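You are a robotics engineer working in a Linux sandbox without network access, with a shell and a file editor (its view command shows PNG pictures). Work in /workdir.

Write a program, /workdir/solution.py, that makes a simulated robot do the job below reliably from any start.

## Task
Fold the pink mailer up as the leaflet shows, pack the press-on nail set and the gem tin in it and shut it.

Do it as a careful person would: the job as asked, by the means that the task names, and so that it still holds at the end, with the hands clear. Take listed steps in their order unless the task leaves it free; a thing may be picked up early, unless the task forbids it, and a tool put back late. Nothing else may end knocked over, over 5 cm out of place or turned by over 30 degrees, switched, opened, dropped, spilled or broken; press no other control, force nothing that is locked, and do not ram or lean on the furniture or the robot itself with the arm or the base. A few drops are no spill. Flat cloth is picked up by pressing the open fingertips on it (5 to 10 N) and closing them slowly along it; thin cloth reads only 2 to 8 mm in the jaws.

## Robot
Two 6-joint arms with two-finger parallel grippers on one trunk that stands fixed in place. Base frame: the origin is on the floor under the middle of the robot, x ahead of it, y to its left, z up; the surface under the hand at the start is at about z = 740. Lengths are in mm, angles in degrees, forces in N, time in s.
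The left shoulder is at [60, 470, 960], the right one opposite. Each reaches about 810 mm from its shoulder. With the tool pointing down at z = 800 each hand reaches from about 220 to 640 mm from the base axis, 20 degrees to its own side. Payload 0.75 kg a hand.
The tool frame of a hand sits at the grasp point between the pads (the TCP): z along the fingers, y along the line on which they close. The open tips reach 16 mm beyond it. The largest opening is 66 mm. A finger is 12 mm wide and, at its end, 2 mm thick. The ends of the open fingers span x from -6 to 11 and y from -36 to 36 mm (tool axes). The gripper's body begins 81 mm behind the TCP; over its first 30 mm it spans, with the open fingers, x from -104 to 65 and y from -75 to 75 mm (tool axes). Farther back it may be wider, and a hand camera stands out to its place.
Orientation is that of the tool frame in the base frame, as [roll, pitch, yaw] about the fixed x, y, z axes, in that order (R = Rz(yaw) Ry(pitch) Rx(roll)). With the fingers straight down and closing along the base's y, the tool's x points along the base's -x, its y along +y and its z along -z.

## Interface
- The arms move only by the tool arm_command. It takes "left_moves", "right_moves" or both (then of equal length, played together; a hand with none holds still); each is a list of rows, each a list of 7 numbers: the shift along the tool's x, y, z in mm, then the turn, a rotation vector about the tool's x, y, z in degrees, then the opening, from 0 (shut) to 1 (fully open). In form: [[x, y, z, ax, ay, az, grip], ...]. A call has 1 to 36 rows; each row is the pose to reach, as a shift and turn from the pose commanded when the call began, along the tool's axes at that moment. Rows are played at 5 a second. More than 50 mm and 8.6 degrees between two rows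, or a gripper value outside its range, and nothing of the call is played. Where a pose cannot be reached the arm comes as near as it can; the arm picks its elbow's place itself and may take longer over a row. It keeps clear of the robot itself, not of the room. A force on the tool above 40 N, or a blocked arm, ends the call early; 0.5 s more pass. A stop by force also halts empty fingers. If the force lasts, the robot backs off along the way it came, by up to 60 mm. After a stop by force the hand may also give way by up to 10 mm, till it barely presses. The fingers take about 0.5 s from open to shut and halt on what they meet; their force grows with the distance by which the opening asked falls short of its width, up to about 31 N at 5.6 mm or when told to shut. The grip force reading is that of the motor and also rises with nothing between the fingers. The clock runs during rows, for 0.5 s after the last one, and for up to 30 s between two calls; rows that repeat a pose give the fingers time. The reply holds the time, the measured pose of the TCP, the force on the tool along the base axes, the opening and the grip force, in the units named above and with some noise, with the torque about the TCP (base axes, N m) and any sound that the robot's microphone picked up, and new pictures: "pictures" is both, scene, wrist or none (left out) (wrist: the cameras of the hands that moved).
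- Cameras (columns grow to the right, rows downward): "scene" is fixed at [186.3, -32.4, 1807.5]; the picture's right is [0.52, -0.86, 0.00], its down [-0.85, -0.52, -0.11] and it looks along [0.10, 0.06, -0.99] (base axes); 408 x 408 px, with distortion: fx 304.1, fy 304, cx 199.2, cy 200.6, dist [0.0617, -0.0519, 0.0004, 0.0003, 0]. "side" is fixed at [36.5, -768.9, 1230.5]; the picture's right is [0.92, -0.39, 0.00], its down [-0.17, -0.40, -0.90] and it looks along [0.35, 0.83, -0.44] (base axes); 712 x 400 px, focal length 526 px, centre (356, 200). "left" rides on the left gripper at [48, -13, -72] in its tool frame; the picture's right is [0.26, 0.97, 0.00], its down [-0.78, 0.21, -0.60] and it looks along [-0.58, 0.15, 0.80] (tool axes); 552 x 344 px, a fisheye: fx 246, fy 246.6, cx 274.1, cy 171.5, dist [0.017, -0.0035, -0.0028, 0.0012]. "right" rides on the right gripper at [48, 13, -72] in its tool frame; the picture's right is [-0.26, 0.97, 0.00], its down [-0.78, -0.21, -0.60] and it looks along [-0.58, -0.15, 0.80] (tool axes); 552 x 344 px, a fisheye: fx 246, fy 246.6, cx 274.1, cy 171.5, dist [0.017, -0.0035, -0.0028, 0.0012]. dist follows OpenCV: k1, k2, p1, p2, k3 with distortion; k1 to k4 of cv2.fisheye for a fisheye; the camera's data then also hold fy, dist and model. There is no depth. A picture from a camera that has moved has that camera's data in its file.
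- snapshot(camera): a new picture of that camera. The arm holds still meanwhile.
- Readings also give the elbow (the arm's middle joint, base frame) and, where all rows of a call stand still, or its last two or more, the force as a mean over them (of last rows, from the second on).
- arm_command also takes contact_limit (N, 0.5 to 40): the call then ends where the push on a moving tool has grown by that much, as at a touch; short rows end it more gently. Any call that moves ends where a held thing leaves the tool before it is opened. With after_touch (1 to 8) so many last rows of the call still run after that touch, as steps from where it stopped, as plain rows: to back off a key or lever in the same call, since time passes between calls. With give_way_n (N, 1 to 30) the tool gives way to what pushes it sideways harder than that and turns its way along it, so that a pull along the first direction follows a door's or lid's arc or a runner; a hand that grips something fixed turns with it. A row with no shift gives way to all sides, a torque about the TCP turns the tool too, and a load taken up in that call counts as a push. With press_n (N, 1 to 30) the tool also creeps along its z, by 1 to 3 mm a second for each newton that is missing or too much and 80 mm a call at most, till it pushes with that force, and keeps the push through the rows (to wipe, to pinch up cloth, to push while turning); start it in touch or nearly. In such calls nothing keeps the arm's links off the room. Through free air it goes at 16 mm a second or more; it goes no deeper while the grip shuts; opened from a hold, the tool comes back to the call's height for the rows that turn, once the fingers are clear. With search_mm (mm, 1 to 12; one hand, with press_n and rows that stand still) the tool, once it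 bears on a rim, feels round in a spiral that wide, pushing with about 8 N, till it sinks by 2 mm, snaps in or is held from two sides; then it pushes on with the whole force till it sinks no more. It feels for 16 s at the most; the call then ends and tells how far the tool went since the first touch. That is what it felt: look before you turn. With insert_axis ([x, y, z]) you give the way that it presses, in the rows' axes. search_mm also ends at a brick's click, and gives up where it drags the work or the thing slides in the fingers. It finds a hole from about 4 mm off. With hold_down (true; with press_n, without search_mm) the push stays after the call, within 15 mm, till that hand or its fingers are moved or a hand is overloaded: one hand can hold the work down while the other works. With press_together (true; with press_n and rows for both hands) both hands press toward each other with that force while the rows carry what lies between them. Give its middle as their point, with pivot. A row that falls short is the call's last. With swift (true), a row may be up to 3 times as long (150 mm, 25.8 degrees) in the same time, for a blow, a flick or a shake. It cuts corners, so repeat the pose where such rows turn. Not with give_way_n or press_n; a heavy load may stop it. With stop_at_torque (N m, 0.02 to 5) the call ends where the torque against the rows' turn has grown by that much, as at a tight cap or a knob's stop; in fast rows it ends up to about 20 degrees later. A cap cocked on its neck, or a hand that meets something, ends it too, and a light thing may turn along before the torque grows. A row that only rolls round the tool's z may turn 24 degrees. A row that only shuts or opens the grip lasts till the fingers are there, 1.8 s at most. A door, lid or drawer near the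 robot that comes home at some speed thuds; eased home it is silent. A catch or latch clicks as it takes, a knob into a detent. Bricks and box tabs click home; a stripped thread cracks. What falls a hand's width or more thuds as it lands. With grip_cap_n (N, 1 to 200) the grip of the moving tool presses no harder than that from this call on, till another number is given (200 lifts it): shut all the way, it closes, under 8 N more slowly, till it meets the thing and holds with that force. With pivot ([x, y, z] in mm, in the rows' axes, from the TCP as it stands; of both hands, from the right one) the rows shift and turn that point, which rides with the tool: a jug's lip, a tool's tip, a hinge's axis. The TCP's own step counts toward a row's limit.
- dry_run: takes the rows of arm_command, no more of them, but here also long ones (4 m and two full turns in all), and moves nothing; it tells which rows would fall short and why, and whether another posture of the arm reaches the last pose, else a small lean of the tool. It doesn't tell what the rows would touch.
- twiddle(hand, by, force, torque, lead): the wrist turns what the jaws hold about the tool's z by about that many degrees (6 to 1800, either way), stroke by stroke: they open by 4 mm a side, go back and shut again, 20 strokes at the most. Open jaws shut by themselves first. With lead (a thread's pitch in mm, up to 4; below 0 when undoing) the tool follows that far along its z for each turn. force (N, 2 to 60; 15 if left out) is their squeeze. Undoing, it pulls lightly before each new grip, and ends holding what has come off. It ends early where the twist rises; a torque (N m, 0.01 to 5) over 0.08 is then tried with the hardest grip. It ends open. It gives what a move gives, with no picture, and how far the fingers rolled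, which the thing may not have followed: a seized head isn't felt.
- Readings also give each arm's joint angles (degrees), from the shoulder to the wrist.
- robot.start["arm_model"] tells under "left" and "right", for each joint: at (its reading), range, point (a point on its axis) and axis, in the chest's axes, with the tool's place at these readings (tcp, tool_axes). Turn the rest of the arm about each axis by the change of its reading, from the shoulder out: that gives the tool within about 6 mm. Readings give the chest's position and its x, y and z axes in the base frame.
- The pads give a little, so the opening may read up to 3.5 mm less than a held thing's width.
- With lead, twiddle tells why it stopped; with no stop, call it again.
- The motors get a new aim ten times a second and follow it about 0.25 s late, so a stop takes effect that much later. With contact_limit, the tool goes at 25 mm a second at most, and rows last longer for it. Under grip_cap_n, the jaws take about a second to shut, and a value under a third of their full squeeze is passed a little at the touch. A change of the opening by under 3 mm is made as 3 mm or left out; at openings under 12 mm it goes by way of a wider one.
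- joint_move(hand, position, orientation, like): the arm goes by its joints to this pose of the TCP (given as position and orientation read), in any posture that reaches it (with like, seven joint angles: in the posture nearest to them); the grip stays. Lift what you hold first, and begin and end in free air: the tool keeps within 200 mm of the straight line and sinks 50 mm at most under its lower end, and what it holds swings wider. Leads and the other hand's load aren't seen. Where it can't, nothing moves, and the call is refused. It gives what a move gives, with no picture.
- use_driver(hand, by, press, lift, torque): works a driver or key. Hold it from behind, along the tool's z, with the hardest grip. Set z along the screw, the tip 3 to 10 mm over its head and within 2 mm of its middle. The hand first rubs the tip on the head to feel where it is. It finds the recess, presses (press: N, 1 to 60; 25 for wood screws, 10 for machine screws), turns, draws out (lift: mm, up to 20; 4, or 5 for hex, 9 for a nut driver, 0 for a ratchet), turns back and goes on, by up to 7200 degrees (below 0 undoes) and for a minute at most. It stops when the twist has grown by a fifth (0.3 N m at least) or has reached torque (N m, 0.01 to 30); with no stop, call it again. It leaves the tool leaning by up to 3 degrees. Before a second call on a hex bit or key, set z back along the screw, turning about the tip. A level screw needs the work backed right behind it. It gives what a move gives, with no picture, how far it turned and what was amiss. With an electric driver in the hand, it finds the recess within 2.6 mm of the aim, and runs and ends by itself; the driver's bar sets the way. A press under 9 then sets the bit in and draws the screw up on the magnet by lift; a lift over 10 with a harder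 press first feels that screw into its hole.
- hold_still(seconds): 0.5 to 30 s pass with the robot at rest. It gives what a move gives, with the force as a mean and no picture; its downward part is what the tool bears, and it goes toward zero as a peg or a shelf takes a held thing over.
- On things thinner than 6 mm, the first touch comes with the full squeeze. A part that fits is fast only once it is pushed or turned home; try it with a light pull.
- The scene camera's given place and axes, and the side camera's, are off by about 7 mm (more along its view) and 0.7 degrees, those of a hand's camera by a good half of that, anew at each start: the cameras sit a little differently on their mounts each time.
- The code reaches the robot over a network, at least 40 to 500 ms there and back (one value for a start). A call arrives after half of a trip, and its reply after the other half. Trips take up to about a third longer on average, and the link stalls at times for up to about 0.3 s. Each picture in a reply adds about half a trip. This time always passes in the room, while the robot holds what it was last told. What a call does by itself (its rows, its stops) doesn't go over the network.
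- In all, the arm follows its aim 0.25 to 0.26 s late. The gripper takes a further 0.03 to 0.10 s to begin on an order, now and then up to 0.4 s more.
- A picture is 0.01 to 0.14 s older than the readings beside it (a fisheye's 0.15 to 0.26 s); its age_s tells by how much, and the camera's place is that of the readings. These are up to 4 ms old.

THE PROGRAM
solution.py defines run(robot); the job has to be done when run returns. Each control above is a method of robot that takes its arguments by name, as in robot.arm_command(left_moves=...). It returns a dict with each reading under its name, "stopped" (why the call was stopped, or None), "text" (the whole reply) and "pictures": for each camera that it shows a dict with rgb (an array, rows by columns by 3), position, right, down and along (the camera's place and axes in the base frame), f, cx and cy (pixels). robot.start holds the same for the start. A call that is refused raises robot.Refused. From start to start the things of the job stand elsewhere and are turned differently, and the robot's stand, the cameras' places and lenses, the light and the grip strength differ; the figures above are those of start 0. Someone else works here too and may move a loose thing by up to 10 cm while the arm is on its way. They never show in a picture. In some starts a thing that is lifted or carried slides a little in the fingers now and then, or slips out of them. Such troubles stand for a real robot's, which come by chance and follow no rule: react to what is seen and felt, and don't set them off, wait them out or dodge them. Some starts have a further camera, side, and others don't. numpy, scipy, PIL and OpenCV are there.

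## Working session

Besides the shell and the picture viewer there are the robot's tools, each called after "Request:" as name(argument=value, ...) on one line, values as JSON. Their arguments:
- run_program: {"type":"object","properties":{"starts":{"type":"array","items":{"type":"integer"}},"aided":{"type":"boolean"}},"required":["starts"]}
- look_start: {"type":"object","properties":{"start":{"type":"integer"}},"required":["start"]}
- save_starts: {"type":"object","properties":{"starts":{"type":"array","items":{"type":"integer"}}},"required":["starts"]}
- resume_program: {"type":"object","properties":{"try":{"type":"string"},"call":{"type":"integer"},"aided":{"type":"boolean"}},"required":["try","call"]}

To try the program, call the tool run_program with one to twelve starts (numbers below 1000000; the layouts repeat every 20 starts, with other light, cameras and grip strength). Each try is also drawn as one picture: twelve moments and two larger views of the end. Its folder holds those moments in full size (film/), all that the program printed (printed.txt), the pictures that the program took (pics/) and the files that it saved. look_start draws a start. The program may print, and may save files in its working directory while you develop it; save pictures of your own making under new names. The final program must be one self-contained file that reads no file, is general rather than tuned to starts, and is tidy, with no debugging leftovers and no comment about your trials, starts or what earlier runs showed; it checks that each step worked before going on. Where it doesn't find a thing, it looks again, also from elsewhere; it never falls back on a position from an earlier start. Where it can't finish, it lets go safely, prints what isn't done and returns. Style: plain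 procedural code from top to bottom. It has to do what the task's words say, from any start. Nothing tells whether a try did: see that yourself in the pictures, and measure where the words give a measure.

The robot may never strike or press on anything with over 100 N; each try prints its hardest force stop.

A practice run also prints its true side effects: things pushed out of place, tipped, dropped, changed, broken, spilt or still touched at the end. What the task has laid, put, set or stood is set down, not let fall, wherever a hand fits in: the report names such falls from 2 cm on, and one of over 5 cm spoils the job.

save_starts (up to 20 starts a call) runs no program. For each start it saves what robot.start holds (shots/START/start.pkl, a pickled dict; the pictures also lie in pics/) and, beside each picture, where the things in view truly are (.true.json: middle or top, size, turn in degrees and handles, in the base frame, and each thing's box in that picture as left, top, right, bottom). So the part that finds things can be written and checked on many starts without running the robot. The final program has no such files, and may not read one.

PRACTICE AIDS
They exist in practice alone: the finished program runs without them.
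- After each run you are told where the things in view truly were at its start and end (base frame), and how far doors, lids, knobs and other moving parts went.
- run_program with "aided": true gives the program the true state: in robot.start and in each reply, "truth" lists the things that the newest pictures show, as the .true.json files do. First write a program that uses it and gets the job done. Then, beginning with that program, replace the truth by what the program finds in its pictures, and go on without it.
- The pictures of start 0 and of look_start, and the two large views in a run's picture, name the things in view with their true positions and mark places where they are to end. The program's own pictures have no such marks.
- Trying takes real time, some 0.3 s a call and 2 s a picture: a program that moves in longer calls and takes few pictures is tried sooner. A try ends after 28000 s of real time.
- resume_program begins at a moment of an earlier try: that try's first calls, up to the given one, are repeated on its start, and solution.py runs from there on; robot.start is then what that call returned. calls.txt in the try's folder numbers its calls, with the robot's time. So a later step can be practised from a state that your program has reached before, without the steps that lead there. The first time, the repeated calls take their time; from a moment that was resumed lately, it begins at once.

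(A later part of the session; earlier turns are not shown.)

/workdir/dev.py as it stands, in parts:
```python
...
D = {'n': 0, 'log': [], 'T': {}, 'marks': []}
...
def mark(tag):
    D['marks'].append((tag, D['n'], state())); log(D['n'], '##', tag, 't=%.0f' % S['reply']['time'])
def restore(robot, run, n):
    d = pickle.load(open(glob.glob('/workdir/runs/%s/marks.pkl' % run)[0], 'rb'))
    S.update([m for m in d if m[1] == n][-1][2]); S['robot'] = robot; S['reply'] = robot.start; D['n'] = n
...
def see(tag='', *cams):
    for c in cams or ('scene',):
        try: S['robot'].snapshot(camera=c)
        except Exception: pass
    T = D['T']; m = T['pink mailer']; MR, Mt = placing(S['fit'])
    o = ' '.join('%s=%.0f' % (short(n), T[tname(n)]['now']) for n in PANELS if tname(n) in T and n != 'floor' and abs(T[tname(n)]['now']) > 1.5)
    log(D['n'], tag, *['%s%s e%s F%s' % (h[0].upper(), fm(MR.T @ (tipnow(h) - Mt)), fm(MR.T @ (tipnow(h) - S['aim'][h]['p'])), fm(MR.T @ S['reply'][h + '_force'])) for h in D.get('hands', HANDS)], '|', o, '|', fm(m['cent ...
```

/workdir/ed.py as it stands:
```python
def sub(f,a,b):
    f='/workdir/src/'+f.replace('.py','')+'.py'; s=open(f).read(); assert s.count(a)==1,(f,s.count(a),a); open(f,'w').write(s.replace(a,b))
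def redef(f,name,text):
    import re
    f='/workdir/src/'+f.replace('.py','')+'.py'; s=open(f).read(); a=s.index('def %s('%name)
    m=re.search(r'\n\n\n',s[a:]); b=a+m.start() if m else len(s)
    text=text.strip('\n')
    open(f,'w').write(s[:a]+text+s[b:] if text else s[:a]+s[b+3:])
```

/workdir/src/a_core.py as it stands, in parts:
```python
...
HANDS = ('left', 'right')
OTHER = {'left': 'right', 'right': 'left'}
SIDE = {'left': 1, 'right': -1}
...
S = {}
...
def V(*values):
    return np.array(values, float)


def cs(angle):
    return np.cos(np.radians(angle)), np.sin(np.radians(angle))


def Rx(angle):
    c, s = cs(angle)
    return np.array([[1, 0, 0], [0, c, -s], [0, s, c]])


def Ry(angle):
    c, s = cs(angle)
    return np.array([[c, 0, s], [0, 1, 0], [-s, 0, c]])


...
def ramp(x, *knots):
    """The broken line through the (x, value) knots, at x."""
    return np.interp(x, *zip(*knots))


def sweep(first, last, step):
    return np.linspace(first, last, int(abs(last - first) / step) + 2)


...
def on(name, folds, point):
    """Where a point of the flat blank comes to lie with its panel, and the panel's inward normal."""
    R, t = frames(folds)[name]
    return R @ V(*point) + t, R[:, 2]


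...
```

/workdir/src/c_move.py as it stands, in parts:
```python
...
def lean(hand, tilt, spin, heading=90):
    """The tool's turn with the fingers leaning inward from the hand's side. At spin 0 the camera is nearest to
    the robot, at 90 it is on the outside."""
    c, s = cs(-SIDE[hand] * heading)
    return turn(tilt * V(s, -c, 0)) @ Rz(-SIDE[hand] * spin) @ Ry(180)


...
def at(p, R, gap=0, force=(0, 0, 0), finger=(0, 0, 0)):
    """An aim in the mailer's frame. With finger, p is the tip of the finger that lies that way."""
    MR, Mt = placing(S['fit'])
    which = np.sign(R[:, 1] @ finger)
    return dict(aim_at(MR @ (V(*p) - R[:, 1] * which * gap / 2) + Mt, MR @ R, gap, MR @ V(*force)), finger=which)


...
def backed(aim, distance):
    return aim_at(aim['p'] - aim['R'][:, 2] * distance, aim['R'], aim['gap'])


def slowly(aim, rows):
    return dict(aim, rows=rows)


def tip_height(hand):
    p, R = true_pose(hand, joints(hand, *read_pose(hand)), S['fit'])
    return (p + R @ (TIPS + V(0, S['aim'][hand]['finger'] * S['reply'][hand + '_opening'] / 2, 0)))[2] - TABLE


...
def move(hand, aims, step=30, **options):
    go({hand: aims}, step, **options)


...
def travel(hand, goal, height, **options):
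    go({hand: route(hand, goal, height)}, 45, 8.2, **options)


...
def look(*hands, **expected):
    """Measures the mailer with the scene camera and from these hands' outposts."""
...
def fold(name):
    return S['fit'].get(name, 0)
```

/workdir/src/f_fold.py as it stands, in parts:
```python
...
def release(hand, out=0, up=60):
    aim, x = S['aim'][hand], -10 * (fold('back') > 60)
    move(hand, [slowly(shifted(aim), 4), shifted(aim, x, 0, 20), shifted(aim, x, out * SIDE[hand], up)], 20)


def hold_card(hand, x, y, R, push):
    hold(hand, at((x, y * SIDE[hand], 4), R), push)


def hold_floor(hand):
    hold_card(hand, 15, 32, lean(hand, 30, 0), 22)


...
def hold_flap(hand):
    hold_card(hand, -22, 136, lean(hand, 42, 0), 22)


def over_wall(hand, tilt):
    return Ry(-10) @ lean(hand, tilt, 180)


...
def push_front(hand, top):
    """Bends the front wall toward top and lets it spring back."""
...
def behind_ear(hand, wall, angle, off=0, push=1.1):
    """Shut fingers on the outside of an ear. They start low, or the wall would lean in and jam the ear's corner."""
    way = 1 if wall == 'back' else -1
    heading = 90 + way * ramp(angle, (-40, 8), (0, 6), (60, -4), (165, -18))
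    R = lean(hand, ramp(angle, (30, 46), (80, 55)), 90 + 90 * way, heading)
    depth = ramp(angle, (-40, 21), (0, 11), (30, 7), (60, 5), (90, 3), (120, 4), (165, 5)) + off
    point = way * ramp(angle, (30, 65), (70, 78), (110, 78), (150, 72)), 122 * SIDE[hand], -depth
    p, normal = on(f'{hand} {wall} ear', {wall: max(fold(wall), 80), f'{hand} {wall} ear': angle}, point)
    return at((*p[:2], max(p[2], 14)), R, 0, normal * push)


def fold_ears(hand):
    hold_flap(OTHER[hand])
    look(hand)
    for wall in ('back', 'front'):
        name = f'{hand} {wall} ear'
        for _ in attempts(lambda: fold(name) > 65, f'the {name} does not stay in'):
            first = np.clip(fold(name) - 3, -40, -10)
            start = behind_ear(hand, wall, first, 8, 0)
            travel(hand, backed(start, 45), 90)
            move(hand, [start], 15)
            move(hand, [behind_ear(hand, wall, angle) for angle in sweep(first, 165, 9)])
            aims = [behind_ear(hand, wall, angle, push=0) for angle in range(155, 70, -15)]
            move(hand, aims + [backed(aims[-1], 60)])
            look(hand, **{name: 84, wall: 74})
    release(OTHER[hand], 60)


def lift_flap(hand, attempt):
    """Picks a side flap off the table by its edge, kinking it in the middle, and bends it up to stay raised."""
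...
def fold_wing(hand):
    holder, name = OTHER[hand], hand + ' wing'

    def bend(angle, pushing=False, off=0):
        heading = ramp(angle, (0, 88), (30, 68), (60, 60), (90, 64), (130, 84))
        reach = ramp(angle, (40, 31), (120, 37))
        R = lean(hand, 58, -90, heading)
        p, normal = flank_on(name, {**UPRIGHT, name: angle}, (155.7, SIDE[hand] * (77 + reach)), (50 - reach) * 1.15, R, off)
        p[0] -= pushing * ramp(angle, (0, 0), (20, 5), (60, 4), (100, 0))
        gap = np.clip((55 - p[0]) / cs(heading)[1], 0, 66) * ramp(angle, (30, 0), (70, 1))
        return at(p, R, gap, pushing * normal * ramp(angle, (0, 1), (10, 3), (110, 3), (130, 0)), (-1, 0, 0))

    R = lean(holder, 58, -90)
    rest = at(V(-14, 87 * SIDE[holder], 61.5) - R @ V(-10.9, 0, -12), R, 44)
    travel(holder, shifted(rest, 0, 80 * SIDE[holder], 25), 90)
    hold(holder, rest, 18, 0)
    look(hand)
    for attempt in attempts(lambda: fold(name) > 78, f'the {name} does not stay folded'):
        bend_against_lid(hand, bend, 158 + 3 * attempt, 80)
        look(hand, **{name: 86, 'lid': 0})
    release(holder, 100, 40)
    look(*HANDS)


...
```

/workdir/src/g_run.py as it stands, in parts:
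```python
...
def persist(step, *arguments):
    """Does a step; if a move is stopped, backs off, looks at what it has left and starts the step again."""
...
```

```bash
cd /workdir; ./lg 066
```

```text
== 066_start11
307 on g64.8/59.5 f0/0 R(4 -68 57) e(1 -1 -2) F(-6 -6 13) | f=82 b=80 l=4 lfe=81 lwt=13 liw=3 rfe=80 rbe=79 | (397 -1 742) -2.0
310 c45 g64.8/45.0 f0/0 R(3 -68 55) e(1 -0 -1) F(-5 -4 16) | f=82 b=88 l=3 lfe=81 lwt=13 liw=3 rfe=80 rbe=82 | (397 -1 742) -2.0
313 c30 g64.8/30.1 f0/0 R(5 -68 52) e(2 -1 -1) F(-4 -4 15) | f=82 b=92 l=3 lfe=81 lwt=13 liw=3 rfe=80 rbe=83 | (397 -1 741) -2.0
316 c18 g64.8/18.0 f0/0 R(7 -69 50) e(4 -1 -0) F(-3 -3 16) | f=82 b=92 l=3 lfe=81 lwt=13 liw=3 rfe=80 rbe=83 | (397 -1 741) -2.0
319 c10 g64.8/10.5 f0/0 R(7 -69 47) e(5 -2 -1) F(-4 -2 15) | f=82 b=93 l=3 lfe=81 lwt=13 liw=3 rfe=80 rbe=82 | (398 -1 741) -2.0
322 see sl (395 2 -2)e(-2.6 3.4 0.4) lfe=86/81 liw=0/3 rfe=87/80 rbe=88/82 d0.01
326 a90 g0.0/10.2 f24/0 L(4 108 97) e(6 12 -0) F(-8 12 1) | f=84 b=93 l=3 lfe=82 low=53 lwt=23 liw=10 rfe=96 rbe=102 row=2 | (405 -25 743) -1.0 1
329 p12 g37.8/10.5 f0/0 L(6 66 25) e(4 -6 15) F(-10 12 17) | f=82 b=83 l=3 lfe=104 lbe=107 low=92 lwt=16 liw=4 lwi=8 rfe=141 rbe=83 | (402 -49 741) 3.0
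332 g12 g12.4/10.2 f0/0 L(3 83 20) e(1 -1 5) F(-6 10 4) | f=81 b=83 l=3 lfe=85 lbe=86 low=71 lwt=45 liw=15 lwi=8 rfe=141 rbe=83 | (402 -49 741) 3.0
335 g7 g7.4/10.5 f0/0 L(3 84 18) e(1 -2 3) F(5 -8 1) | f=80 b=84 l=3 lfe=84 lbe=85 low=68 lwt=50 liw=15 lwi=8 rfe=141 rbe=83 | (402 -49 741) 3.0
338 F8 g6.5/10.5 f0/0 L(2 90 13) e(0 3 1) F(-2 6 13) | f=80 b=84 l=3 lfe=82 lbe=84 low=61 lwt=60 liw=15 lwi=8 rfe=141 rbe=83 | (401 -49 741) 3.0
341 F15 g7.1/10.5 f0/0 L(0 97 -1) e(-2 10 -10) F(2 -1 11) | f=75 b=86 l=2 lfe=81 lbe=80 low=40 lwt=84 liw=14 lwi=8 rfe=146 rbe=89 rwi=7 | (402 -60 741) 3.0
344 open g27.6/10.5 f0/0 L(2 88 10) e(0 2 -1) F(7 -7 -5) | f=74 b=86 l=2 lfe=81 lbe=84 low=56 lwt=66 liw=8 lwi=8 rfe=148 rbe=93 rwi=7 | (403 -65 741) 3.0
```

```bash
cd /workdir; ./lg 056 | sed -E 's/ [lr][fb]e=[0-9/]+//g' | head -30; ./lg 055 | head -30; cat > x2.py <<'E'
def behind_ear(hand, wall, angle, off=0, push=1.1):
    way = 1 if wall == 'back' else -1
    heading = 90 + way * ramp(angle, (-40, 8), (0, 6), (60, -4), (165, -18), (190, -28))
    R = lean(hand, ramp(angle, (30, 46), (80, 55)), 90 + 90 * way, heading)
    depth = ramp(angle, (-40, 21), (0, 11), (30, 7), (60, 5), (90, 3), (120, 4), (165, 5)) + off
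    point = way * ramp(angle, (30, 65), (70, 78), (110, 78), (150, 72)), 122 * SIDE[hand], -depth
    p, normal = on(f'{hand} {wall} ear', {wall: max(fold(wall), 80), f'{hand} {wall} ear': angle}, point)
    return at((*p[:2], max(p[2], 14)), R, 0, normal * push)
def main(robot):
    restore(robot,'053_start11',199); hand='left'; D['hands']=[hand]
    hold_flap(OTHER[hand])
    look(hand)
    for wall in ('back', 'front'):
        name = f'{hand} {wall} ear'
        first = np.clip(fold(name) - 3, -40, -10)
        start = behind_ear(hand, wall, first, 8, 0)
        travel(hand, backed(start, 45), 90)
        move(hand, [start], 15)
        move(hand, [behind_ear(hand, wall, angle) for angle in sweep(first, 165, 9)]); see('165','scene','right')
        for a in (175,185,195):
            move(hand, [slowly(behind_ear(hand, wall, a, push=2),3)]); see(str(a),'scene','right')
        aims = [behind_ear(hand, wall, angle, push=0) for angle in range(175, 80, -15)]
        move(hand, aims + [backed(aims[-1], 60)])
        look(hand, **{name: 90, wall: 74})
E
./mk x2.py
```

```text
== 056_start11
208 start L(85 112 15) e(-1 -3 1) F(-8 4 5) | f=68 b=83 lbe=-11 rfe=-15 rbe=-11 | (395 -3 742) -2.0
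210 a15 L(51 120 13) e(-3 -3 -1) F(11 -5 -7) | f=68 b=83 lfe=-15 rfe=-15 rbe=-11 | (395 -3 742) -2.0
212 a35 L(39 119 18) e(-0 -1 -1) F(11 -3 -7) | f=68 b=83 lfe=-15 rfe=-15 rbe=-11 | (395 -3 742) -2.0
214 a60 L(25 108 28) e(-1 -1 -0) F(9 -2 -7) | f=68 b=89 lfe=-15 rfe=-15 rbe=-11 | (395 -3 742) -2.0
216 a110 L(17 77 33) e(-2 -0 1) F(0 2 -2) | f=68 b=80 lfe=-15 rfe=-15 rbe=-11 | (395 -3 742) -2.0
218 a165 L(39 51 25) e(1 -0 1) F(-6 6 6) | f=68 b=71 l=4 lfe=-15 rfe=-15 rbe=-11 | (395 -3 742) -2.0
223 see sl (392 -1 -2)e(-3.1 1.9 0.4) b=70/71 d0.01
226 start L(-89 114 17) e(-1 1 3) F(-4 5 5) | f=70 b=71 l=4 lfe=-15 rfe=-15 rbe=-11 | (395 -3 742) -2.0
228 a15 L(-54 125 17) e(1 1 3) F(-7 5 4) | f=82 b=71 l=4 rfe=-15 rbe=-11 | (395 -3 742) -2.0
230 a35 L(-41 119 20) e(-1 -1 1) F(-7 4 4) | f=84 b=71 l=4 rfe=-15 rbe=-11 | (395 -3 742) -2.0
232 a60 L(-29 108 30) e(-2 -1 1) F(-7 4 5) | f=84 b=71 l=4 rfe=-15 rbe=-11 row=2 | (395 -3 745) -2.0 2
234 a110 L(-22 76 35) e(-2 -1 1) F(-8 6 5) | f=78 b=71 l=4 rfe=-15 rbe=-11 | (395 -3 742) -2.0
236 a165 L(-40 52 26) e(-0 1 1) F(-6 6 4) | f=71 b=71 l=4 rfe=-15 rbe=-11 | (395 -3 742) -2.0
240 see sl (392 -0 -2)e(-3.3 2.7 0.4) f=72/71 d0.01
241 ## after t=592
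241 ## fold_ears right t=592
246 see sr (392 -1 -1)e(-2.5 1.3 0.6) d0.00
255 see sr (393 -1 -1)e(-1.9 1.3 0.7) b=69/70 d0.00
262 see sr (393 -1 -1)e(-2.3 2.1 0.7) f=73/72 d0.00
264 end L(-34 194 67) e(-1 -2 3) F(6 -4 -6) R(-1 -240 135) e(-2 -0 -0) F(7 4 -2) | f=72 b=71 l=4 | (396 -3 741) -2.0
== 055_start11
208 start L(90 99 27) e(-2 -4 1) F(-11 5 5) | f=68 b=83 lbe=-11 rfe=-15 rbe=-11 | (395 -3 742) -2.0
210 a15 L(57 112 29) e(-3 -4 -0) F(11 -4 -7) | f=68 b=83 lfe=-15 lbe=11 rfe=-15 rbe=-11 | (395 -3 742) -2.0
212 a35 L(45 116 32) e(1 -1 1) F(10 -3 -6) | f=68 b=83 lfe=-15 lbe=20 rfe=-15 rbe=-11 | (395 -3 742) -2.0
214 a60 L(31 110 35) e(5 1 2) F(10 -2 -6) | f=68 b=83 lfe=-15 lbe=20 low=-3 rfe=-15 rbe=-11 | (387 -1 743) 1.0 1
216 a110 L(26 83 37) e(8 6 3) F(4 3 -2) | f=68 b=113 lfe=-15 lbe=16 low=-5 rfe=-14 rbe=-11 row=2 | (379 1 744) 4.0 2
218 a165 L(49 61 31) e(9 10 0) F(-5 10 5) | f=68 b=113 l=4 lfe=-15 lbe=19 low=-6 lwi=3 rfe=-14 rbe=-11 row=5 | (379 0 750) 4.0 5
223 see sl (369 3 8)e(-1.5 1.5 -0.1) b=83/85 lbe=89/4 d0.03
226 start L(-98 105 29) e(-0 -1 3) F(-1 5 5) | f=84 b=85 l=4 lfe=-15 lbe=4 rfe=-14 rbe=-11 | (370 2 742) 8.0
228 a15 L(-60 118 32) e(0 -1 4) F(-5 4 5) | f=86 b=85 l=4 lfe=11 lbe=4 rfe=-14 rbe=-11 | (370 2 742) 8.0
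230 a35 L(-45 117 34) e(-2 -1 3) F(-7 5 4) | f=86 b=85 l=4 lfe=23 lbe=4 rfe=-14 rbe=-11 | (370 2 742) 8.0
232 a60 L(-32 107 36) e(-4 -2 2) F(-8 6 5) | f=98 b=85 l=4 lfe=27 lbe=4 rfe=-14 rbe=-11 | (377 1 742) 6.0
234 a110 L(-24 76 36) e(-4 -1 2) F(-6 7 5) | f=107 b=85 l=4 lfe=14 lbe=4 low=-2 rfe=-14 rbe=-11 | (389 -1 742) 1.0 1
236 a165 L(-45 49 33) e(-5 -2 2) F(-6 8 4) | f=106 b=84 l=4 lfe=13 lbe=4 low=-2 rfe=-14 rbe=-11 | (389 -2 742) 1.0
240 see sl (389 -0 0)e(-2.4 1.8 0.4) f=84/84 lfe=89/7 lbe=89/4 d0.01
241 ## after t=592
241 ## fold_ears right t=592
246 see sr (390 -0 0)e(-1.4 1.7 0.4) lfe=89/7 lbe=89/4 d0.01
255 see sr (363 -6 -10)e(-1.0 1.1 -0.3) b=84/85 lfe=89/7 lbe=89/4 rbe=89/3 d0.06
257 SHORT right hand  row 3 (row 3: the arm would meet the robot's body; short by 5.0 mm and
263 see sr (386 -1 -1)e(-3.2 1.6 0.6) f=79/84 lfe=89/7 lbe=89/4 rfe=89/6 rbe=89/3 d0.01
265 end L(-34 195 65) e(-1 -2 1) F(7 -4 -5) R(-63 -244 131) e(-4 -2 -4) F(5 4 -0) | f=84 b=84 l=4 lfe=7 lbe=4 rfe=6 rbe=3 | (389 -3 742) -2.0
```

Request:
resume_program(try="053_start11", call=199, aided=true)

```text
start 11: the program ran to its end; ended at 590 s after 43 calls; force stops 0; side effects: order box right side is still touched; picture: runs/067_start11/film.png
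truly, at the start (base frame, mm): pink mailer middle [355.0, -54.0, 741.0], turned -56.0 degrees; press-on nail set middle [300.0, -265.0, 748.0], turned 140.0 degrees; pink mailer inside top [358.0, -52.0, 743.0], turned -56.0 degrees; gem tin middle [278.0, 295.0, 748.0], turned -71.0 degrees; pink mailer left back ear middle [361.0, 79.0, 741.0], turned to 0.0 degrees (shut 90.0, open 0.0); pink mailer left inner wall middle [252.0, 97.0, 741.0], turned to -0.0 degrees (shut 90.0, open 0.0); pink mailer left wall top middle [270.0, 70.0, 741.0], turned to -0.0 degrees (shut 90.0, open 0.0); pink mailer left outer wall middle [289.0, 43.0, 741.0], turned to -0.0 degrees (shut 90.0, open 0.0); pink mailer left lid wing middle [433.0, 117.0, 741.0], turned to 0.0 degrees (shut 90.0, open 0.0); pink mailer right front ear middle [349.0, -188.0, 741.0], turned to -0.0 degrees (shut 90.0, open 0.0); pink mailer right outer wall middle [421.0, -152.0, 741.0], turned to -0.0 degrees (shut 90.0, open 0.0); pink mailer right wall top middle [440.0, -179.0, 741.0], turned to -0.0 degrees (shut 90.0, open 0.0); pink mailer right inner wall middle [458.0, -206.0, 741.0], turned to -0.0 degrees (shut 90.0, open 0.0); pink mailer back wall middle [422.0, -9.0, 741.0], turned to -0.0 degrees (shut 90.0, open 0.0); pink mailer left front ear middle [229.0, -10.0, 741.0], turned to -0.0 degrees (shut 90.0, open 0.0); pink mailer front wall middle [288.0, -100.0, 741.0], turned to 0.0 degrees (shut 90.0, open 0.0)
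truly, at the end (base frame, mm): pink mailer middle [396.0, -3.0, 742.0], turned -92.0 degrees; press-on nail set middle [317.0, -359.0, 748.0], turned 137.0 degrees; pink mailer inside top [400.0, -4.0, 743.0], turned -92.0 degrees; gem tin middle [278.0, 295.0, 748.0], turned -71.0 degrees; pink mailer right wall top middle [391.0, -154.0, 741.0], turned to 0.7 degrees (shut 90.0, open 0.0); pink mailer right outer wall middle [392.0, -121.0, 741.0], turned to -0.0 degrees (shut 90.0, open 0.0); pink mailer right inner wall middle [389.0, -186.0, 742.0], turned to 0.0 degrees (shut 90.0, open 0.0); pink mailer right front ear middle [326.0, -108.0, 766.0], turned to -10.8 degrees (shut 90.0, open 0.0); pink mailer right back ear middle [458.0, -113.0, 766.0], turned to -9.2 degrees (shut 90.0, open 0.0); pink mailer right lid wing middle [485.0, -105.0, 843.0], turned to -0.0 degrees (shut 90.0, open 0.0); pink mailer front wall middle [333.0, -1.0, 768.0], turned to 67.1 degrees (shut 90.0, open 0.0); pink mailer left inner wall middle [402.0, 179.0, 742.0], turned to 0.0 degrees (shut 90.0, open 0.0); pink mailer back wall middle [459.0, -6.0, 769.0], turned to 66.5 degrees (shut 90.0, open 0.0); pink mailer left wall top middle [401.0, 147.0, 742.0], turned to -0.0 degrees (shut 90.0, open 0.0); pink mailer left lid wing middle [492.0, 92.0, 843.0], turned to -1.3 degrees (shut 90.0, open 0.0); pink mailer left outer wall middle [400.0, 114.0, 742.0], turned to -0.0 degrees (shut 90.0, open 0.0)
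truly, parts that move: pink mailer left back ear turns from 90 (shut) to 0 (open) degrees: 0 at the start, -25.3 to 172 on the way, 97.3 at the end; pink mailer left inner wall turns from 90 (shut) to 0 (open) degrees: -0 at the start, -0 to -0 on the way, 0 at the end; pink mailer left wall top turns from 90 (shut) to 0 (open) degrees: -0 at the start, -0.1 to 0.6 on the way, -0 at the end; pink mailer left outer wall turns from 90 (shut) to 0 (open) degrees: -0 at the start, -0.1 to 2.9 on the way, -0 at the end; pink mailer left lid wing turns from 90 (shut) to 0 (open) degrees: 0 at the start, -1.3 to 0 on the way, -1.3 at the end; pink mailer right front ear turns from 90 (shut) to 0 (open) degrees: -0 at the start, -35.1 to -0 on the way, -10.8 at the end; pink mailer right outer wall turns from 90 (shut) to 0 (open) degrees: -0 at the start, -0.1 to 3 on the way, -0 at the end; pink mailer right wall top turns from 90 (shut) to 0 (open) degrees: -0 at the start, -0.1 to 0.7 on the way, 0.7 at the end
```

```bash
cd /workdir; ./lg 067
```

```text
== 067_start11
204 see sl (392 -2 -2)e(-3.2 1.3 0.3) d0.01
210 165 L(39 51 24) e(1 0 0) F(-6 6 6) | f=68 b=71 l=4 lfe=-15 lbe=154 rfe=-15 rbe=-11 | (395 -3 742) -2.0
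213 175 L(47 51 22) e(3 3 -1) F(-4 4 2) | f=68 b=69 l=4 lfe=-15 lbe=166 rfe=-15 rbe=-11 | (395 -3 742) -2.0
216 185 L(54 49 24) e(3 2 2) F(-5 6 6) | f=68 b=64 l=4 lfe=-15 lbe=172 rfe=-15 rbe=-11 | (395 -3 742) -2.0
219 195 L(58 50 22) e(1 3 1) F(-10 13 16) | f=68 b=58 l=4 lfe=-16 lbe=172 rfe=-15 rbe=-9 | (396 -4 742) -2.0
224 see sl (393 -2 -2)e(-2.7 2.1 -0.1) b=62/63 lbe=96/97 d0.01
229 165 L(-39 52 26) e(1 1 1) F(-8 7 4) | f=72 b=66 l=4 lfe=156 lbe=97 rfe=-15 rbe=-9 | (396 -4 742) -2.0
232 175 L(-48 49 24) e(-2 1 0) F(-7 7 6) | f=71 b=66 l=4 lfe=172 lbe=97 rfe=-15 rbe=-9 | (396 -4 743) -2.0 1
235 185 L(-49 50 23) e(3 3 1) F(-6 8 5) | f=69 b=66 l=4 lfe=172 lbe=97 rfe=-15 rbe=-9 | (396 -4 742) -2.0
238 195 L(-56 50 21) e(2 3 0) F(-7 8 5) | f=54 b=66 l=4 lfe=172 lbe=97 rfe=-8 rbe=-9 | (396 -3 742) -2.0
242 see sl (393 -1 -2)e(-2.8 1.6 0.0) f=68/67 lfe=96/99 d0.01
```

```bash
cd /workdir; python3 - <<'E'
from ed import *
sub('f_fold',"(60, -4), (165, -18))","(60, -4), (165, -18), (178, -23))")
sub('f_fold',"def behind_ear(hand, wall, angle, off=0, push=1.1):","def behind_ear(hand, wall, angle, off=0, push=0):")
sub('f_fold',"lambda: fold(name) > 65,","lambda: fold(name) > 78,")
sub('f_fold',"behind_ear(hand, wall, first, 8, 0)","behind_ear(hand, wall, first, 8)")
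sub('f_fold',"""            move(hand, [behind_ear(hand, wall, angle) for angle in sweep(first, 165, 9)])
            aims = [behind_ear(hand, wall, angle, push=0) for angle in range(155, 70, -15)]
            move(hand, aims + [backed(aims[-1], 60)])
            look(hand, **{name: 84, wall: 74})
""","""            move(hand, [behind_ear(hand, wall, angle, push=1.1) for angle in sweep(first, 165, 9)]
                 + [slowly(behind_ear(hand, wall, 178, push=2), 3)])
            aims = [behind_ear(hand, wall, angle) for angle in range(165, 80, -15)]
            move(hand, aims + [backed(aims[-1], 60)])
            look(hand, **{name: 96, wall: 72})
""")
E
cat > x2.py <<'E'
def main(robot):
    restore(robot,'053_start11',199)
    for hand in HANDS: persist(fold_ears,hand)
    persist(stand_upright,'left')
    hand='left'; holder='right'; D['hands']=[holder]
    mark('lift')
    hold_card(holder, 0, 28, over_wall(holder, 17), 20)
    look(hand); lift_flap(hand,0); look(hand, left_outer_wall=40,left_wall_top=5)
    release(holder, 0, 130); look(*HANDS); mark('pinch')
    for x in (4,-2,10,-7,15):
        def pinch(z, gap, push=0):
            return at((x, -84, z), Ry(-15) @ lean(holder, 0, 180), gap, (0, 0, -push))
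        travel(holder, pinch(80, 40), 80)
        move(holder, [pinch(20, 40)], 15)
        move(holder, [slowly(pinch(20, 20), 2), slowly(pinch(20, 0), 5), slowly(pinch(14,0,5),4), slowly(pinch(8,0,8),4)], grip_cap_n=10)
        move(holder, [slowly(pinch(tip_height(holder), 0, 10), 4)], grip_cap_n=200); robot.hold_still(seconds=10); see('x%d g%.1f'%(x,S['reply']['right_opening']),'scene','left')
        move(holder,[slowly(pinch(10,0),2),slowly(pinch(10,30),4),pinch(80,30)]); 
    see('end','scene','left')
E
./mk x2.py
```

```text
(no output)
```

Request:
resume_program(try="053_start11", call=199, aided=true)

```text
start 11: the program ran to its end; ended at 874 s after 123 calls; force stops 0; side effects: none; picture: runs/068_start11/film.png
truly, at the start (base frame, mm): pink mailer middle [355.0, -54.0, 741.0], turned -56.0 degrees; press-on nail set middle [300.0, -265.0, 748.0], turned 140.0 degrees; pink mailer inside top [358.0, -52.0, 743.0], turned -56.0 degrees; gem tin middle [278.0, 295.0, 748.0], turned -71.0 degrees; pink mailer left back ear middle [361.0, 79.0, 741.0], turned to 0.0 degrees (shut 90.0, open 0.0); pink mailer left inner wall middle [252.0, 97.0, 741.0], turned to -0.0 degrees (shut 90.0, open 0.0); pink mailer left wall top middle [270.0, 70.0, 741.0], turned to -0.0 degrees (shut 90.0, open 0.0); pink mailer left outer wall middle [289.0, 43.0, 741.0], turned to -0.0 degrees (shut 90.0, open 0.0); pink mailer left lid wing middle [433.0, 117.0, 741.0], turned to 0.0 degrees (shut 90.0, open 0.0); pink mailer right front ear middle [349.0, -188.0, 741.0], turned to -0.0 degrees (shut 90.0, open 0.0); pink mailer right outer wall middle [421.0, -152.0, 741.0], turned to -0.0 degrees (shut 90.0, open 0.0); pink mailer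 right wall top middle [440.0, -179.0, 741.0], turned to -0.0 degrees (shut 90.0, open 0.0); pink mailer right inner wall middle [458.0, -206.0, 741.0], turned to -0.0 degrees (shut 90.0, open 0.0); pink mailer back wall middle [422.0, -9.0, 741.0], turned to -0.0 degrees (shut 90.0, open 0.0); pink mailer left front ear middle [229.0, -10.0, 741.0], turned to -0.0 degrees (shut 90.0, open 0.0); pink mailer front wall middle [288.0, -100.0, 741.0], turned to 0.0 degrees (shut 90.0, open 0.0)
truly, at the end (base frame, mm): pink mailer middle [395.0, -2.0, 741.0], turned -92.0 degrees; press-on nail set middle [317.0, -359.0, 748.0], turned 137.0 degrees; pink mailer inside top [399.0, -2.0, 743.0], turned -92.0 degrees; gem tin middle [278.0, 295.0, 748.0], turned -71.0 degrees; pink mailer right lid wing middle [452.0, -102.0, 850.0], turned to -1.5 degrees (shut 90.0, open 0.0); pink mailer right back ear middle [424.0, -89.0, 771.0], turned to 87.3 degrees (shut 90.0, open 0.0); pink mailer right front ear middle [361.0, -87.0, 772.0], turned to 88.6 degrees (shut 90.0, open 0.0); pink mailer right outer wall middle [392.0, -120.0, 742.0], turned to 0.8 degrees (shut 90.0, open 0.0); pink mailer lid middle [455.0, -4.0, 850.0], turned to 1.7 degrees (shut 90.0, open 0.0); pink mailer right wall top middle [391.0, -153.0, 742.0], turned to 0.5 degrees (shut 90.0, open 0.0); pink mailer back wall middle [449.0, -4.0, 771.0], turned to 84.9 degrees (shut 90.0, open 0.0); pink mailer front wall middle [341.0, -1.0, 771.0], turned to 84.8 degrees (shut 90.0, open 0.0); pink mailer left inner wall middle [400.0, 168.0, 787.0], turned to 3.2 degrees (shut 90.0, open 0.0); pink mailer right inner wall middle [390.0, -185.0, 743.0], turned to 0.0 degrees (shut 90.0, open 0.0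); pink mailer tuck flap middle [459.0, -4.0, 926.0], turned to 1.1 degrees (shut 90.0, open 0.0); pink mailer left wall top middle [399.0, 143.0, 767.0], turned to 13.6 degrees (shut 90.0, open 0.0)
truly, parts that move: pink mailer left back ear turns from 90 (shut) to 0 (open) degrees: 0 at the start, -11.4 to 167.1 on the way, 84.9 at the end; pink mailer left inner wall turns from 90 (shut) to 0 (open) degrees: -0 at the start, -0 to 15.1 on the way, 3.2 at the end; pink mailer left wall top turns from 90 (shut) to 0 (open) degrees: -0 at the start, -0.1 to 27.3 on the way, 13.6 at the end; pink mailer left outer wall turns from 90 (shut) to 0 (open) degrees: -0 at the start, -0.1 to 71.3 on the way, 32 at the end; pink mailer left lid wing turns from 90 (shut) to 0 (open) degrees: 0 at the start, -0.3 to 0 on the way, -0.3 at the end; pink mailer right front ear turns from 90 (shut) to 0 (open) degrees: -0 at the start, -15.2 to 172 on the way, 88.6 at the end; pink mailer right outer wall turns from 90 (shut) to 0 (open) degrees: -0 at the start, -0.2 to 1.4 on the way, 0.8 at the end; pink mailer right wall top turns from 90 (shut) to 0 (open) degrees: -0 at the start, -0 to 0.5 on the way, 0.5 at the end
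```

```bash
cd /workdir; ./lg 068
```

```text
== 068_start11
199 ## fold_ears left t=513
204 see sl (392 -2 -2)e(-3.4 1.5 0.4) d0.01
213 see sl (392 -1 -2)e(-3.2 1.8 0.4) b=66/67 lbe=86/85 d0.01
220 see sl (392 -1 -2)e(-3.3 2.0 0.3) f=71/70 lfe=88/89 d0.01
221 ## fold_ears right t=584
226 see sr (393 -1 -2)e(-2.1 1.9 0.4) d0.00
235 see sr (393 -1 -2)e(-1.7 1.8 0.4) b=66/67 lbe=88/85 rbe=84/87 d0.00
242 see sr (393 -1 -2)e(-1.9 1.8 0.4) f=70/70 lbe=88/85 rfe=80/89 rbe=84/87 d0.00
243 ## stand_upright left t=656
248 see sl (393 -1 -2)e(-2.1 2.3 0.3) lbe=89/85 rfe=81/89 d0.01
259 see sl (393 -1 -1)e(-2.4 2.1 0.5) f=86/85 b=84/85 lbe=89/85 rfe=82/89 d0.01
260 ## lift t=704
266 see sl (393 -1 -1)e(-1.7 2.1 0.7) lbe=89/85 rfe=82/89 d0.01
275 see sl (393 -1 -1)e(-1.8 2.3 0.8) lbe=89/85 low=36/32 lwt=11/24 liw=0/3 rfe=82/89 d0.01
280 see slr (393 -1 -1)e(-3.2 2.3 0.7) lbe=90/85 low=35/32 liw=0/3 rfe=82/89 d0.00
280 ## pinch t=752
287 x4 g2.2 R(3 -85 8) e(-1 -1 -0) F(0 -1 14) | f=93 b=92 l=4 lfe=89 lbe=85 low=32 lwt=14 liw=3 rfe=89 rbe=89 | (396 -1 741) -2.0
295 x-2 g2.2 R(-2 -86 10) e(0 -2 0) F(3 3 12) | f=93 b=85 l=4 lfe=89 lbe=85 low=32 lwt=14 liw=3 rfe=89 rbe=87 | (395 -3 741) -2.0
303 x10 g1.9 R(8 -84 6) e(-2 0 -0) F(-2 -1 14) | f=85 b=93 l=4 lfe=89 lbe=85 low=32 lwt=14 liw=3 rfe=90 rbe=90 | (395 -2 741) -1.0
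311 x-7 g1.9 R(-7 -84 9) e(0 -0 -0) F(3 4 12) | f=93 b=85 l=4 lfe=89 lbe=85 low=32 lwt=14 liw=3 rfe=90 rbe=87 | (393 -2 741) -2.0
319 x15 g1.9 R(13 -85 8) e(-2 -1 -2) F(0 -1 11) | f=85 b=92 lfe=89 lbe=85 low=32 lwt=14 liw=3 rfe=89 rbe=90 | (395 -2 742) -2.0
322 end R(13 -83 76) e(-2 1 -4) F(0 1 -6) | f=85 b=85 l=2 lfe=89 lbe=85 low=32 lwt=14 liw=3 rfe=89 rbe=87 | (395 -2 741) -2.0
```

```bash
cd /workdir; cat > x2.py <<'E'
def main(robot):
    restore(robot,'068_start11',280); hand='left'; s=1; holder='right'
    C=('scene','right')
    def st(tag,*c): see(tag+' g%.1f/%.1f f%.0f/%.0f'%(S['reply']['left_opening'],S['reply']['right_opening'],S['reply']['left_finger_force'],S['reply']['right_finger_force']),*(c or C))
    D['hands']=[holder]
    def pinch(z, gap, push=0):
        return at((6, -84, z), Ry(-22) @ lean(holder, 0, 180), gap, (0, 0, -push))
    travel(holder, backed(pinch(14, 40),70), 120)
    move(holder, [pinch(14, 40)], 15); st('in','scene','left')
    move(holder, [slowly(pinch(14, 20), 2), slowly(pinch(14, 0), 5), slowly(pinch(9,0,5),4), slowly(pinch(4,0,9),4)], grip_cap_n=10)
    move(holder, [slowly(pinch(tip_height(holder), 0, 12), 4)], grip_cap_n=200); st('firm','scene','left')
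    look(hand,front=90,back=90)
    D['hands']=[hand]
    outer, top, inner = (f'{hand} {name}' for name in ('outer wall', 'wall top', 'inner wall'))
    def behind(angle, push=1, out=0):
        c, n = cs(angle)
        p = V(-2, s * (88.3 + 124 * c), 124 * n) + Rx(-12 * s) @ V(0, s * (13 + out), -24)
        return at(p, over_wall(hand, 12), 0, V(0, -s * n, c) * push)
    def upon(bend):
        folds = {outer: 91, top: min(bend, 88), inner: max(0, bend - 88)}
        p, normal = on(inner, folds, (-2, s * 190.1, -ramp(bend, (0, 7), (40, 3), (90, 1), (130, 0))))
        gap = bend * 50 / 60 if bend < 60 else min(66, 90 - s * p[1] + ramp(bend, (90, 10), (130, 4)))
        return at(p, over_wall(hand, ramp(bend, (0, 12), (60, 6))), gap, 1.5 * normal, (0, -s, 0))
    def pinch(y, z, gap, F=0):
        return at((2, s * y, z), over_wall(hand, ramp(y,(52,5),(78,0))), gap, (0,0,-F), finger=(0, -s, 0))
    first = min(45, fold(outer))
    travel(hand, behind(first, 0, 10), 135)
    move(hand, [behind(angle) for angle in sweep(first, 90, 9)]); st('a90')
    move(hand, [upon(bend) for bend in (10, 20, 30, 40, 50, 60, 75, 90)],10); st('b90')
    move(hand, [upon(bend) for bend in (100, 110, 120)]
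         + [pinch(48, 35, 45), pinch(52, 12, 39)], 10); st('p12')
    move(hand, [slowly(pinch(90 - gap, 15, gap), 2) for gap in (32, 25, 18, 12)]); st('g12')
    move(hand, [slowly(pinch(83, 15, 7), 4)]); st('g7')
    move(hand, [slowly(pinch(83, 12, 7,8), 4)]); st('F8')
    move(hand, [slowly(pinch(83, 9, 7,15), 4)]); st('F15')
    move(hand, [slowly(pinch(83, 11, 7), 2),slowly(pinch(72, 11, 28), 4)]); st('open')
E
./mk x2.py
```

```text
(no output)
```

Request:
resume_program(try="068_start11", call=280, aided=true)

```text
start 11: the program ran to its end; ended at 778 s after 16 calls; force stops 1, the hardest at 40 N; side effects: order box right front ear is still touched; order box right back ear is still touched; order box left inner is still touched; picture: runs/069_start11/film.png
truly, at the start (base frame, mm): pink mailer middle [355.0, -54.0, 741.0], turned -56.0 degrees; press-on nail set middle [300.0, -265.0, 748.0], turned 140.0 degrees; pink mailer inside top [358.0, -52.0, 743.0], turned -56.0 degrees; gem tin middle [278.0, 295.0, 748.0], turned -71.0 degrees; pink mailer left back ear middle [361.0, 79.0, 741.0], turned to 0.0 degrees (shut 90.0, open 0.0); pink mailer left inner wall middle [252.0, 97.0, 741.0], turned to -0.0 degrees (shut 90.0, open 0.0); pink mailer left wall top middle [270.0, 70.0, 741.0], turned to -0.0 degrees (shut 90.0, open 0.0); pink mailer left outer wall middle [289.0, 43.0, 741.0], turned to -0.0 degrees (shut 90.0, open 0.0); pink mailer left lid wing middle [433.0, 117.0, 741.0], turned to 0.0 degrees (shut 90.0, open 0.0); pink mailer right front ear middle [349.0, -188.0, 741.0], turned to -0.0 degrees (shut 90.0, open 0.0); pink mailer right outer wall middle [421.0, -152.0, 741.0], turned to -0.0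 degrees (shut 90.0, open 0.0); pink mailer right wall top middle [440.0, -179.0, 741.0], turned to -0.0 degrees (shut 90.0, open 0.0); pink mailer right inner wall middle [458.0, -206.0, 741.0], turned to -0.0 degrees (shut 90.0, open 0.0); pink mailer back wall middle [422.0, -9.0, 741.0], turned to -0.0 degrees (shut 90.0, open 0.0); pink mailer left front ear middle [229.0, -10.0, 741.0], turned to -0.0 degrees (shut 90.0, open 0.0); pink mailer front wall middle [288.0, -100.0, 741.0], turned to 0.0 degrees (shut 90.0, open 0.0)
truly, at the end (base frame, mm): pink mailer middle [422.0, -40.0, 741.0], turned -94.0 degrees; press-on nail set middle [317.0, -359.0, 748.0], turned 137.0 degrees; pink mailer inside top [426.0, -40.0, 743.0], turned -94.0 degrees; gem tin middle [278.0, 295.0, 748.0], turned -71.0 degrees; pink mailer right front ear middle [384.0, -120.0, 772.0], turned to 94.8 degrees (shut 90.0, open 0.0); pink mailer right back ear middle [443.0, -125.0, 768.0], turned to 94.2 degrees (shut 90.0, open 0.0); pink mailer right outer wall middle [413.0, -158.0, 742.0], turned to 0.6 degrees (shut 90.0, open 0.0); pink mailer left inner wall middle [431.0, 90.0, 811.0], turned to 15.8 degrees (shut 90.0, open 0.0); pink mailer left wall top middle [431.0, 96.0, 780.0], turned to 51.8 degrees (shut 90.0, open 0.0); pink mailer right wall top middle [411.0, -190.0, 742.0], turned to 0.5 degrees (shut 90.0, open 0.0); pink mailer left lid wing middle [472.0, 55.0, 850.0], turned to 1.2 degrees (shut 90.0, open 0.0); pink mailer left outer wall middle [430.0, 72.0, 759.0], turned to 35.9 degrees (shut 90.0, open 0.0); pink mailer front wall middle [367.0, -36.0, 771.0], turned to 84.4 degrees (shut 90.0, open 0.0); pink mailer back wall middle [472.0, -43.0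, 771.0], turned to 92.7 degrees (shut 90.0, open 0.0); pink mailer right lid wing middle [458.0, -141.0, 850.0], turned to -0.0 degrees (shut 90.0, open 0.0); pink mailer left front ear middle [396.0, 48.0, 772.0], turned to 88.5 degrees (shut 90.0, open 0.0)
truly, parts that move: pink mailer left back ear turns from 90 (shut) to 0 (open) degrees: 0 at the start, -11.4 to 167.1 on the way, 84.9 at the end; pink mailer left inner wall turns from 90 (shut) to 0 (open) degrees: -0 at the start, -0 to 15.8 on the way, 15.8 at the end; pink mailer left wall top turns from 90 (shut) to 0 (open) degrees: -0 at the start, -0.1 to 52 on the way, 51.8 at the end; pink mailer left outer wall turns from 90 (shut) to 0 (open) degrees: -0 at the start, -0.1 to 71.3 on the way, 35.9 at the end; pink mailer left lid wing turns from 90 (shut) to 0 (open) degrees: 0 at the start, -0.3 to 1.2 on the way, 1.2 at the end; pink mailer right front ear turns from 90 (shut) to 0 (open) degrees: -0 at the start, -15.2 to 172 on the way, 94.8 at the end; pink mailer right outer wall turns from 90 (shut) to 0 (open) degrees: -0 at the start, -0.2 to 1.7 on the way, 0.6 at the end; pink mailer right wall top turns from 90 (shut) to 0 (open) degrees: -0 at the start, -0 to 0.5 on the way, 0.5 at the end
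```

```bash
cd /workdir; ./lg 069
```

```text
== 069_start11
284 in g65.1/39.4 f0/0 R(9 -85 14) e(3 -1 0) F(-5 -8 3) | f=85 b=85 l=4 lfe=89 lbe=85 low=32 lwt=14 liw=3 rfe=89 rbe=87 | (396 -3 741) -2.0
288 firm g65.1/1.9 f0/33 R(9 -83 8) e(3 1 -0) F(3 6 5) | f=85 b=92 l=4 lfe=89 lbe=85 low=32 lwt=14 liw=3 rfe=90 rbe=90 | (396 -1 741) -2.0
291 see sl (394 1 -1)e(-2.1 2.3 0.8) f=84/85 b=92/92 lbe=90/85 low=27/32 liw=0/3 rfe=82/89 d0.01
295 a90 g0.0/1.9 f26/33 L(10 119 97) e(12 23 -1) F(-9 22 4) | f=85 b=93 l=4 lfe=89 lbe=85 low=52 lwt=25 liw=10 rfe=91 rbe=92 row=2 | (407 -15 743) -3.0 1
296 STOP row 8 (left hand): the force at 40 N 
Traceback (most recent call last):
  File "solution.py", line 1390, in run
    try: (globals().get('main') or real_run)(spy)
  File "solution.py", line 1451, in main
    move(hand, [upon(bend) for bend in (10, 20, 30, 40, 50, 60, 75, 90)],10); st('b90')
  File "solution.py", line 563, in move
    go({hand: aims}, step, **options)
  File "solution.py", line 549, in go
    raise Stopped(reply['stopped'] or 'out of reach')
<run_path>.Stopped: row 8 (left hand): the force at 40 N 
```

```bash
cd /workdir; cat > x2.py <<'E'
real_bear=bear_down
def bear_down(hand,push,top):
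    a=real_bear(hand,push,top); see('over%d'%a,'scene',OTHER[hand])
    if D['dwell']: S['robot'].hold_still(seconds=D['dwell']); see('dwelt%d'%D['dwell'],'scene',OTHER[hand])
    return a
def main(robot):
    restore(robot,'053_start5',134); hand=OTHER[S['lid hand']]; D['hands']=[hand]
    hold_floor(OTHER[hand]); look(hand)
    for D['dwell'] in (0,0,6,25):
        push_front(hand,164)
        look(hand, front=86, left_front_ear=-25, right_front_ear=-25)
E
./mk x2.py
```

```text
(no output)
```

Request:
resume_program(try="053_start5", call=134, aided=true)

```text
start 5: the program ran to its end; ended at 508 s after 58 calls; force stops 0; side effects: order box is still touched; picture: runs/070_start5/film.png
truly, at the start (base frame, mm): pink mailer middle [382.0, -37.0, 741.0], turned -143.0 degrees; press-on nail set middle [324.0, -354.0, 748.0], turned 29.0 degrees; pink mailer inside top [385.0, -40.0, 743.0], turned -143.0 degrees; gem tin middle [337.0, 281.0, 748.0], turned -107.0 degrees; pink mailer front wall middle [333.0, 27.0, 741.0], turned to 0.0 degrees (shut 90.0, open 0.0); pink mailer left front ear middle [420.0, 91.0, 741.0], turned to -0.0 degrees (shut 90.0, open 0.0); pink mailer left outer wall middle [476.0, 34.0, 741.0], turned to -0.0 degrees (shut 90.0, open 0.0); pink mailer right front ear middle [248.0, -38.0, 741.0], turned to -0.0 degrees (shut 90.0, open 0.0); pink mailer right lid wing middle [401.0, -225.0, 741.0], turned to 0.0 degrees (shut 90.0, open 0.0); pink mailer right back ear middle [345.0, -165.0, 741.0], turned to 0.0 degrees (shut 90.0, open 0.0); pink mailer left wall top middle [502.0, 54.0, 741.0], turned to -0.0 degrees (shut 90.0, open 0.0); pink mailer left inner wall middle [528.0, 73.0,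 741.0], turned to -0.0 degrees (shut 90.0, open 0.0); pink mailer right outer wall middle [288.0, -108.0, 741.0], turned to -0.0 degrees (shut 90.0, open 0.0); pink mailer lid middle [479.0, -165.0, 741.0], turned to -0.0 degrees (shut 90.0, open 0.0); pink mailer back wall middle [431.0, -102.0, 741.0], turned to -0.0 degrees (shut 90.0, open 0.0); pink mailer right wall top middle [262.0, -128.0, 741.0], turned to -0.0 degrees (shut 90.0, open 0.0)
truly, at the end (base frame, mm): pink mailer middle [388.0, 10.0, 741.0], turned -80.0 degrees; press-on nail set middle [324.0, -354.0, 748.0], turned 29.0 degrees; pink mailer inside top [392.0, 11.0, 743.0], turned -80.0 degrees; gem tin middle [338.0, 320.0, 749.0], turned -107.0 degrees; pink mailer back wall middle [467.0, 25.0, 750.0], turned to 16.4 degrees (shut 90.0, open 0.0); pink mailer front wall middle [338.0, 1.0, 771.0], turned to 90.8 degrees (shut 90.0, open 0.0); pink mailer left outer wall middle [367.0, 126.0, 742.0], turned to 0.1 degrees (shut 90.0, open 0.0); pink mailer left back ear middle [446.0, 130.0, 749.0], turned to 0.2 degrees (shut 90.0, open 0.0); pink mailer left front ear middle [309.0, 103.0, 770.0], turned to -26.2 degrees (shut 90.0, open 0.0); pink mailer left wall top middle [361.0, 159.0, 742.0], turned to -0.1 degrees (shut 90.0, open 0.0); pink mailer left inner wall middle [355.0, 190.0, 742.0], turned to 0.0 degrees (shut 90.0, open 0.0); pink mailer lid middle [542.0, 38.0, 772.0], turned to -0.0 degrees (shut 90.0, open 0.0); pink mailer left lid wing middle [524.0, 135.0, 772.0], turned to 0.1 degrees (shut 90.0, open 0.0); pink mailer right outer wall middle [409.0, -106.0, 742.0], turned to 0.1 degrees (shut 90.0, open 0.0); pink mailer right inner wall middle [421.0,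 -169.0, 742.0], turned to 0.0 degrees (shut 90.0, open 0.0); pink mailer right back ear middle [485.0, -81.0, 749.0], turned to 0.0 degrees (shut 90.0, open 0.0)
truly, parts that move: pink mailer front wall turns from 90 (shut) to 0 (open) degrees: 0 at the start, 0 to 151.9 on the way, 90.8 at the end; pink mailer left front ear turns from 90 (shut) to 0 (open) degrees: -0 at the start, -48.5 to -0 on the way, -26.2 at the end; pink mailer left outer wall turns from 90 (shut) to 0 (open) degrees: -0 at the start, -0 to 3.6 on the way, 0.1 at the end; pink mailer right front ear turns from 90 (shut) to 0 (open) degrees: -0 at the start, -48.5 to 0.1 on the way, -26.2 at the end; pink mailer right lid wing turns from 90 (shut) to 0 (open) degrees: 0 at the start, 0 to 0 on the way, 0 at the end; pink mailer right back ear turns from 90 (shut) to 0 (open) degrees: 0 at the start, -0.1 to 0 on the way, 0 at the end; pink mailer left wall top turns from 90 (shut) to 0 (open) degrees: -0 at the start, -0.1 to -0 on the way, -0.1 at the end; pink mailer left inner wall turns from 90 (shut) to 0 (open) degrees: -0 at the start, -0 to -0 on the way, 0 at the end
```

```bash
cd /workdir; ./lg 070
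```

```text
== 070_start5
139 see sr (387 7 8)e(1.7 -1.1 -0.5) d0.01
149 over158 R(8 -42 32) e(-4 3 7) F(-16 -10 23) | f=148 b=16 lfe=-29 rfe=-29 | (386 9 741) 8.0
153 see sr (388 8 8)e(2.1 -1.2 -0.2) f=86/85 lfe=-16/-13 rfe=-7/-13 d0.00
160 over155 R(9 -44 33) e(-2 1 6) F(-17 -12 22) | f=148 b=16 lfe=-31 rfe=-31 | (386 9 741) 8.0
164 see sr (388 8 8)e(1.8 -1.1 -0.9) f=88/88 lfe=-15/-14 rfe=-10/-14 d0.00
171 over155 R(11 -47 32) e(0 -2 6) F(-20 -14 23) | f=149 b=16 lfe=-36 rfe=-36 | (387 9 741) 9.0
174 dwelt6 R(11 -47 32) e(0 -2 6) F(-20 -14 23) | f=150 b=16 lfe=-41 rfe=-41 | (387 10 741) 9.0
178 see sr (388 9 9)e(1.3 -1.4 -0.2) f=89/90 lfe=-21/-21 rfe=-18/-21 d0.00
185 over155 R(12 -48 31) e(1 -3 5) F(-19 -15 21) | f=150 b=16 lfe=-42 rfe=-42 | (387 10 741) 10.0
188 dwelt25 R(12 -48 31) e(1 -3 5) F(-19 -15 21) | f=152 b=16 lfe=-48 rfe=-48 | (388 10 741) 10.0
192 see sr (389 9 10)e(1.3 -0.9 0.0) f=90/91 lfe=-26/-26 rfe=-24/-26 d0.00
```

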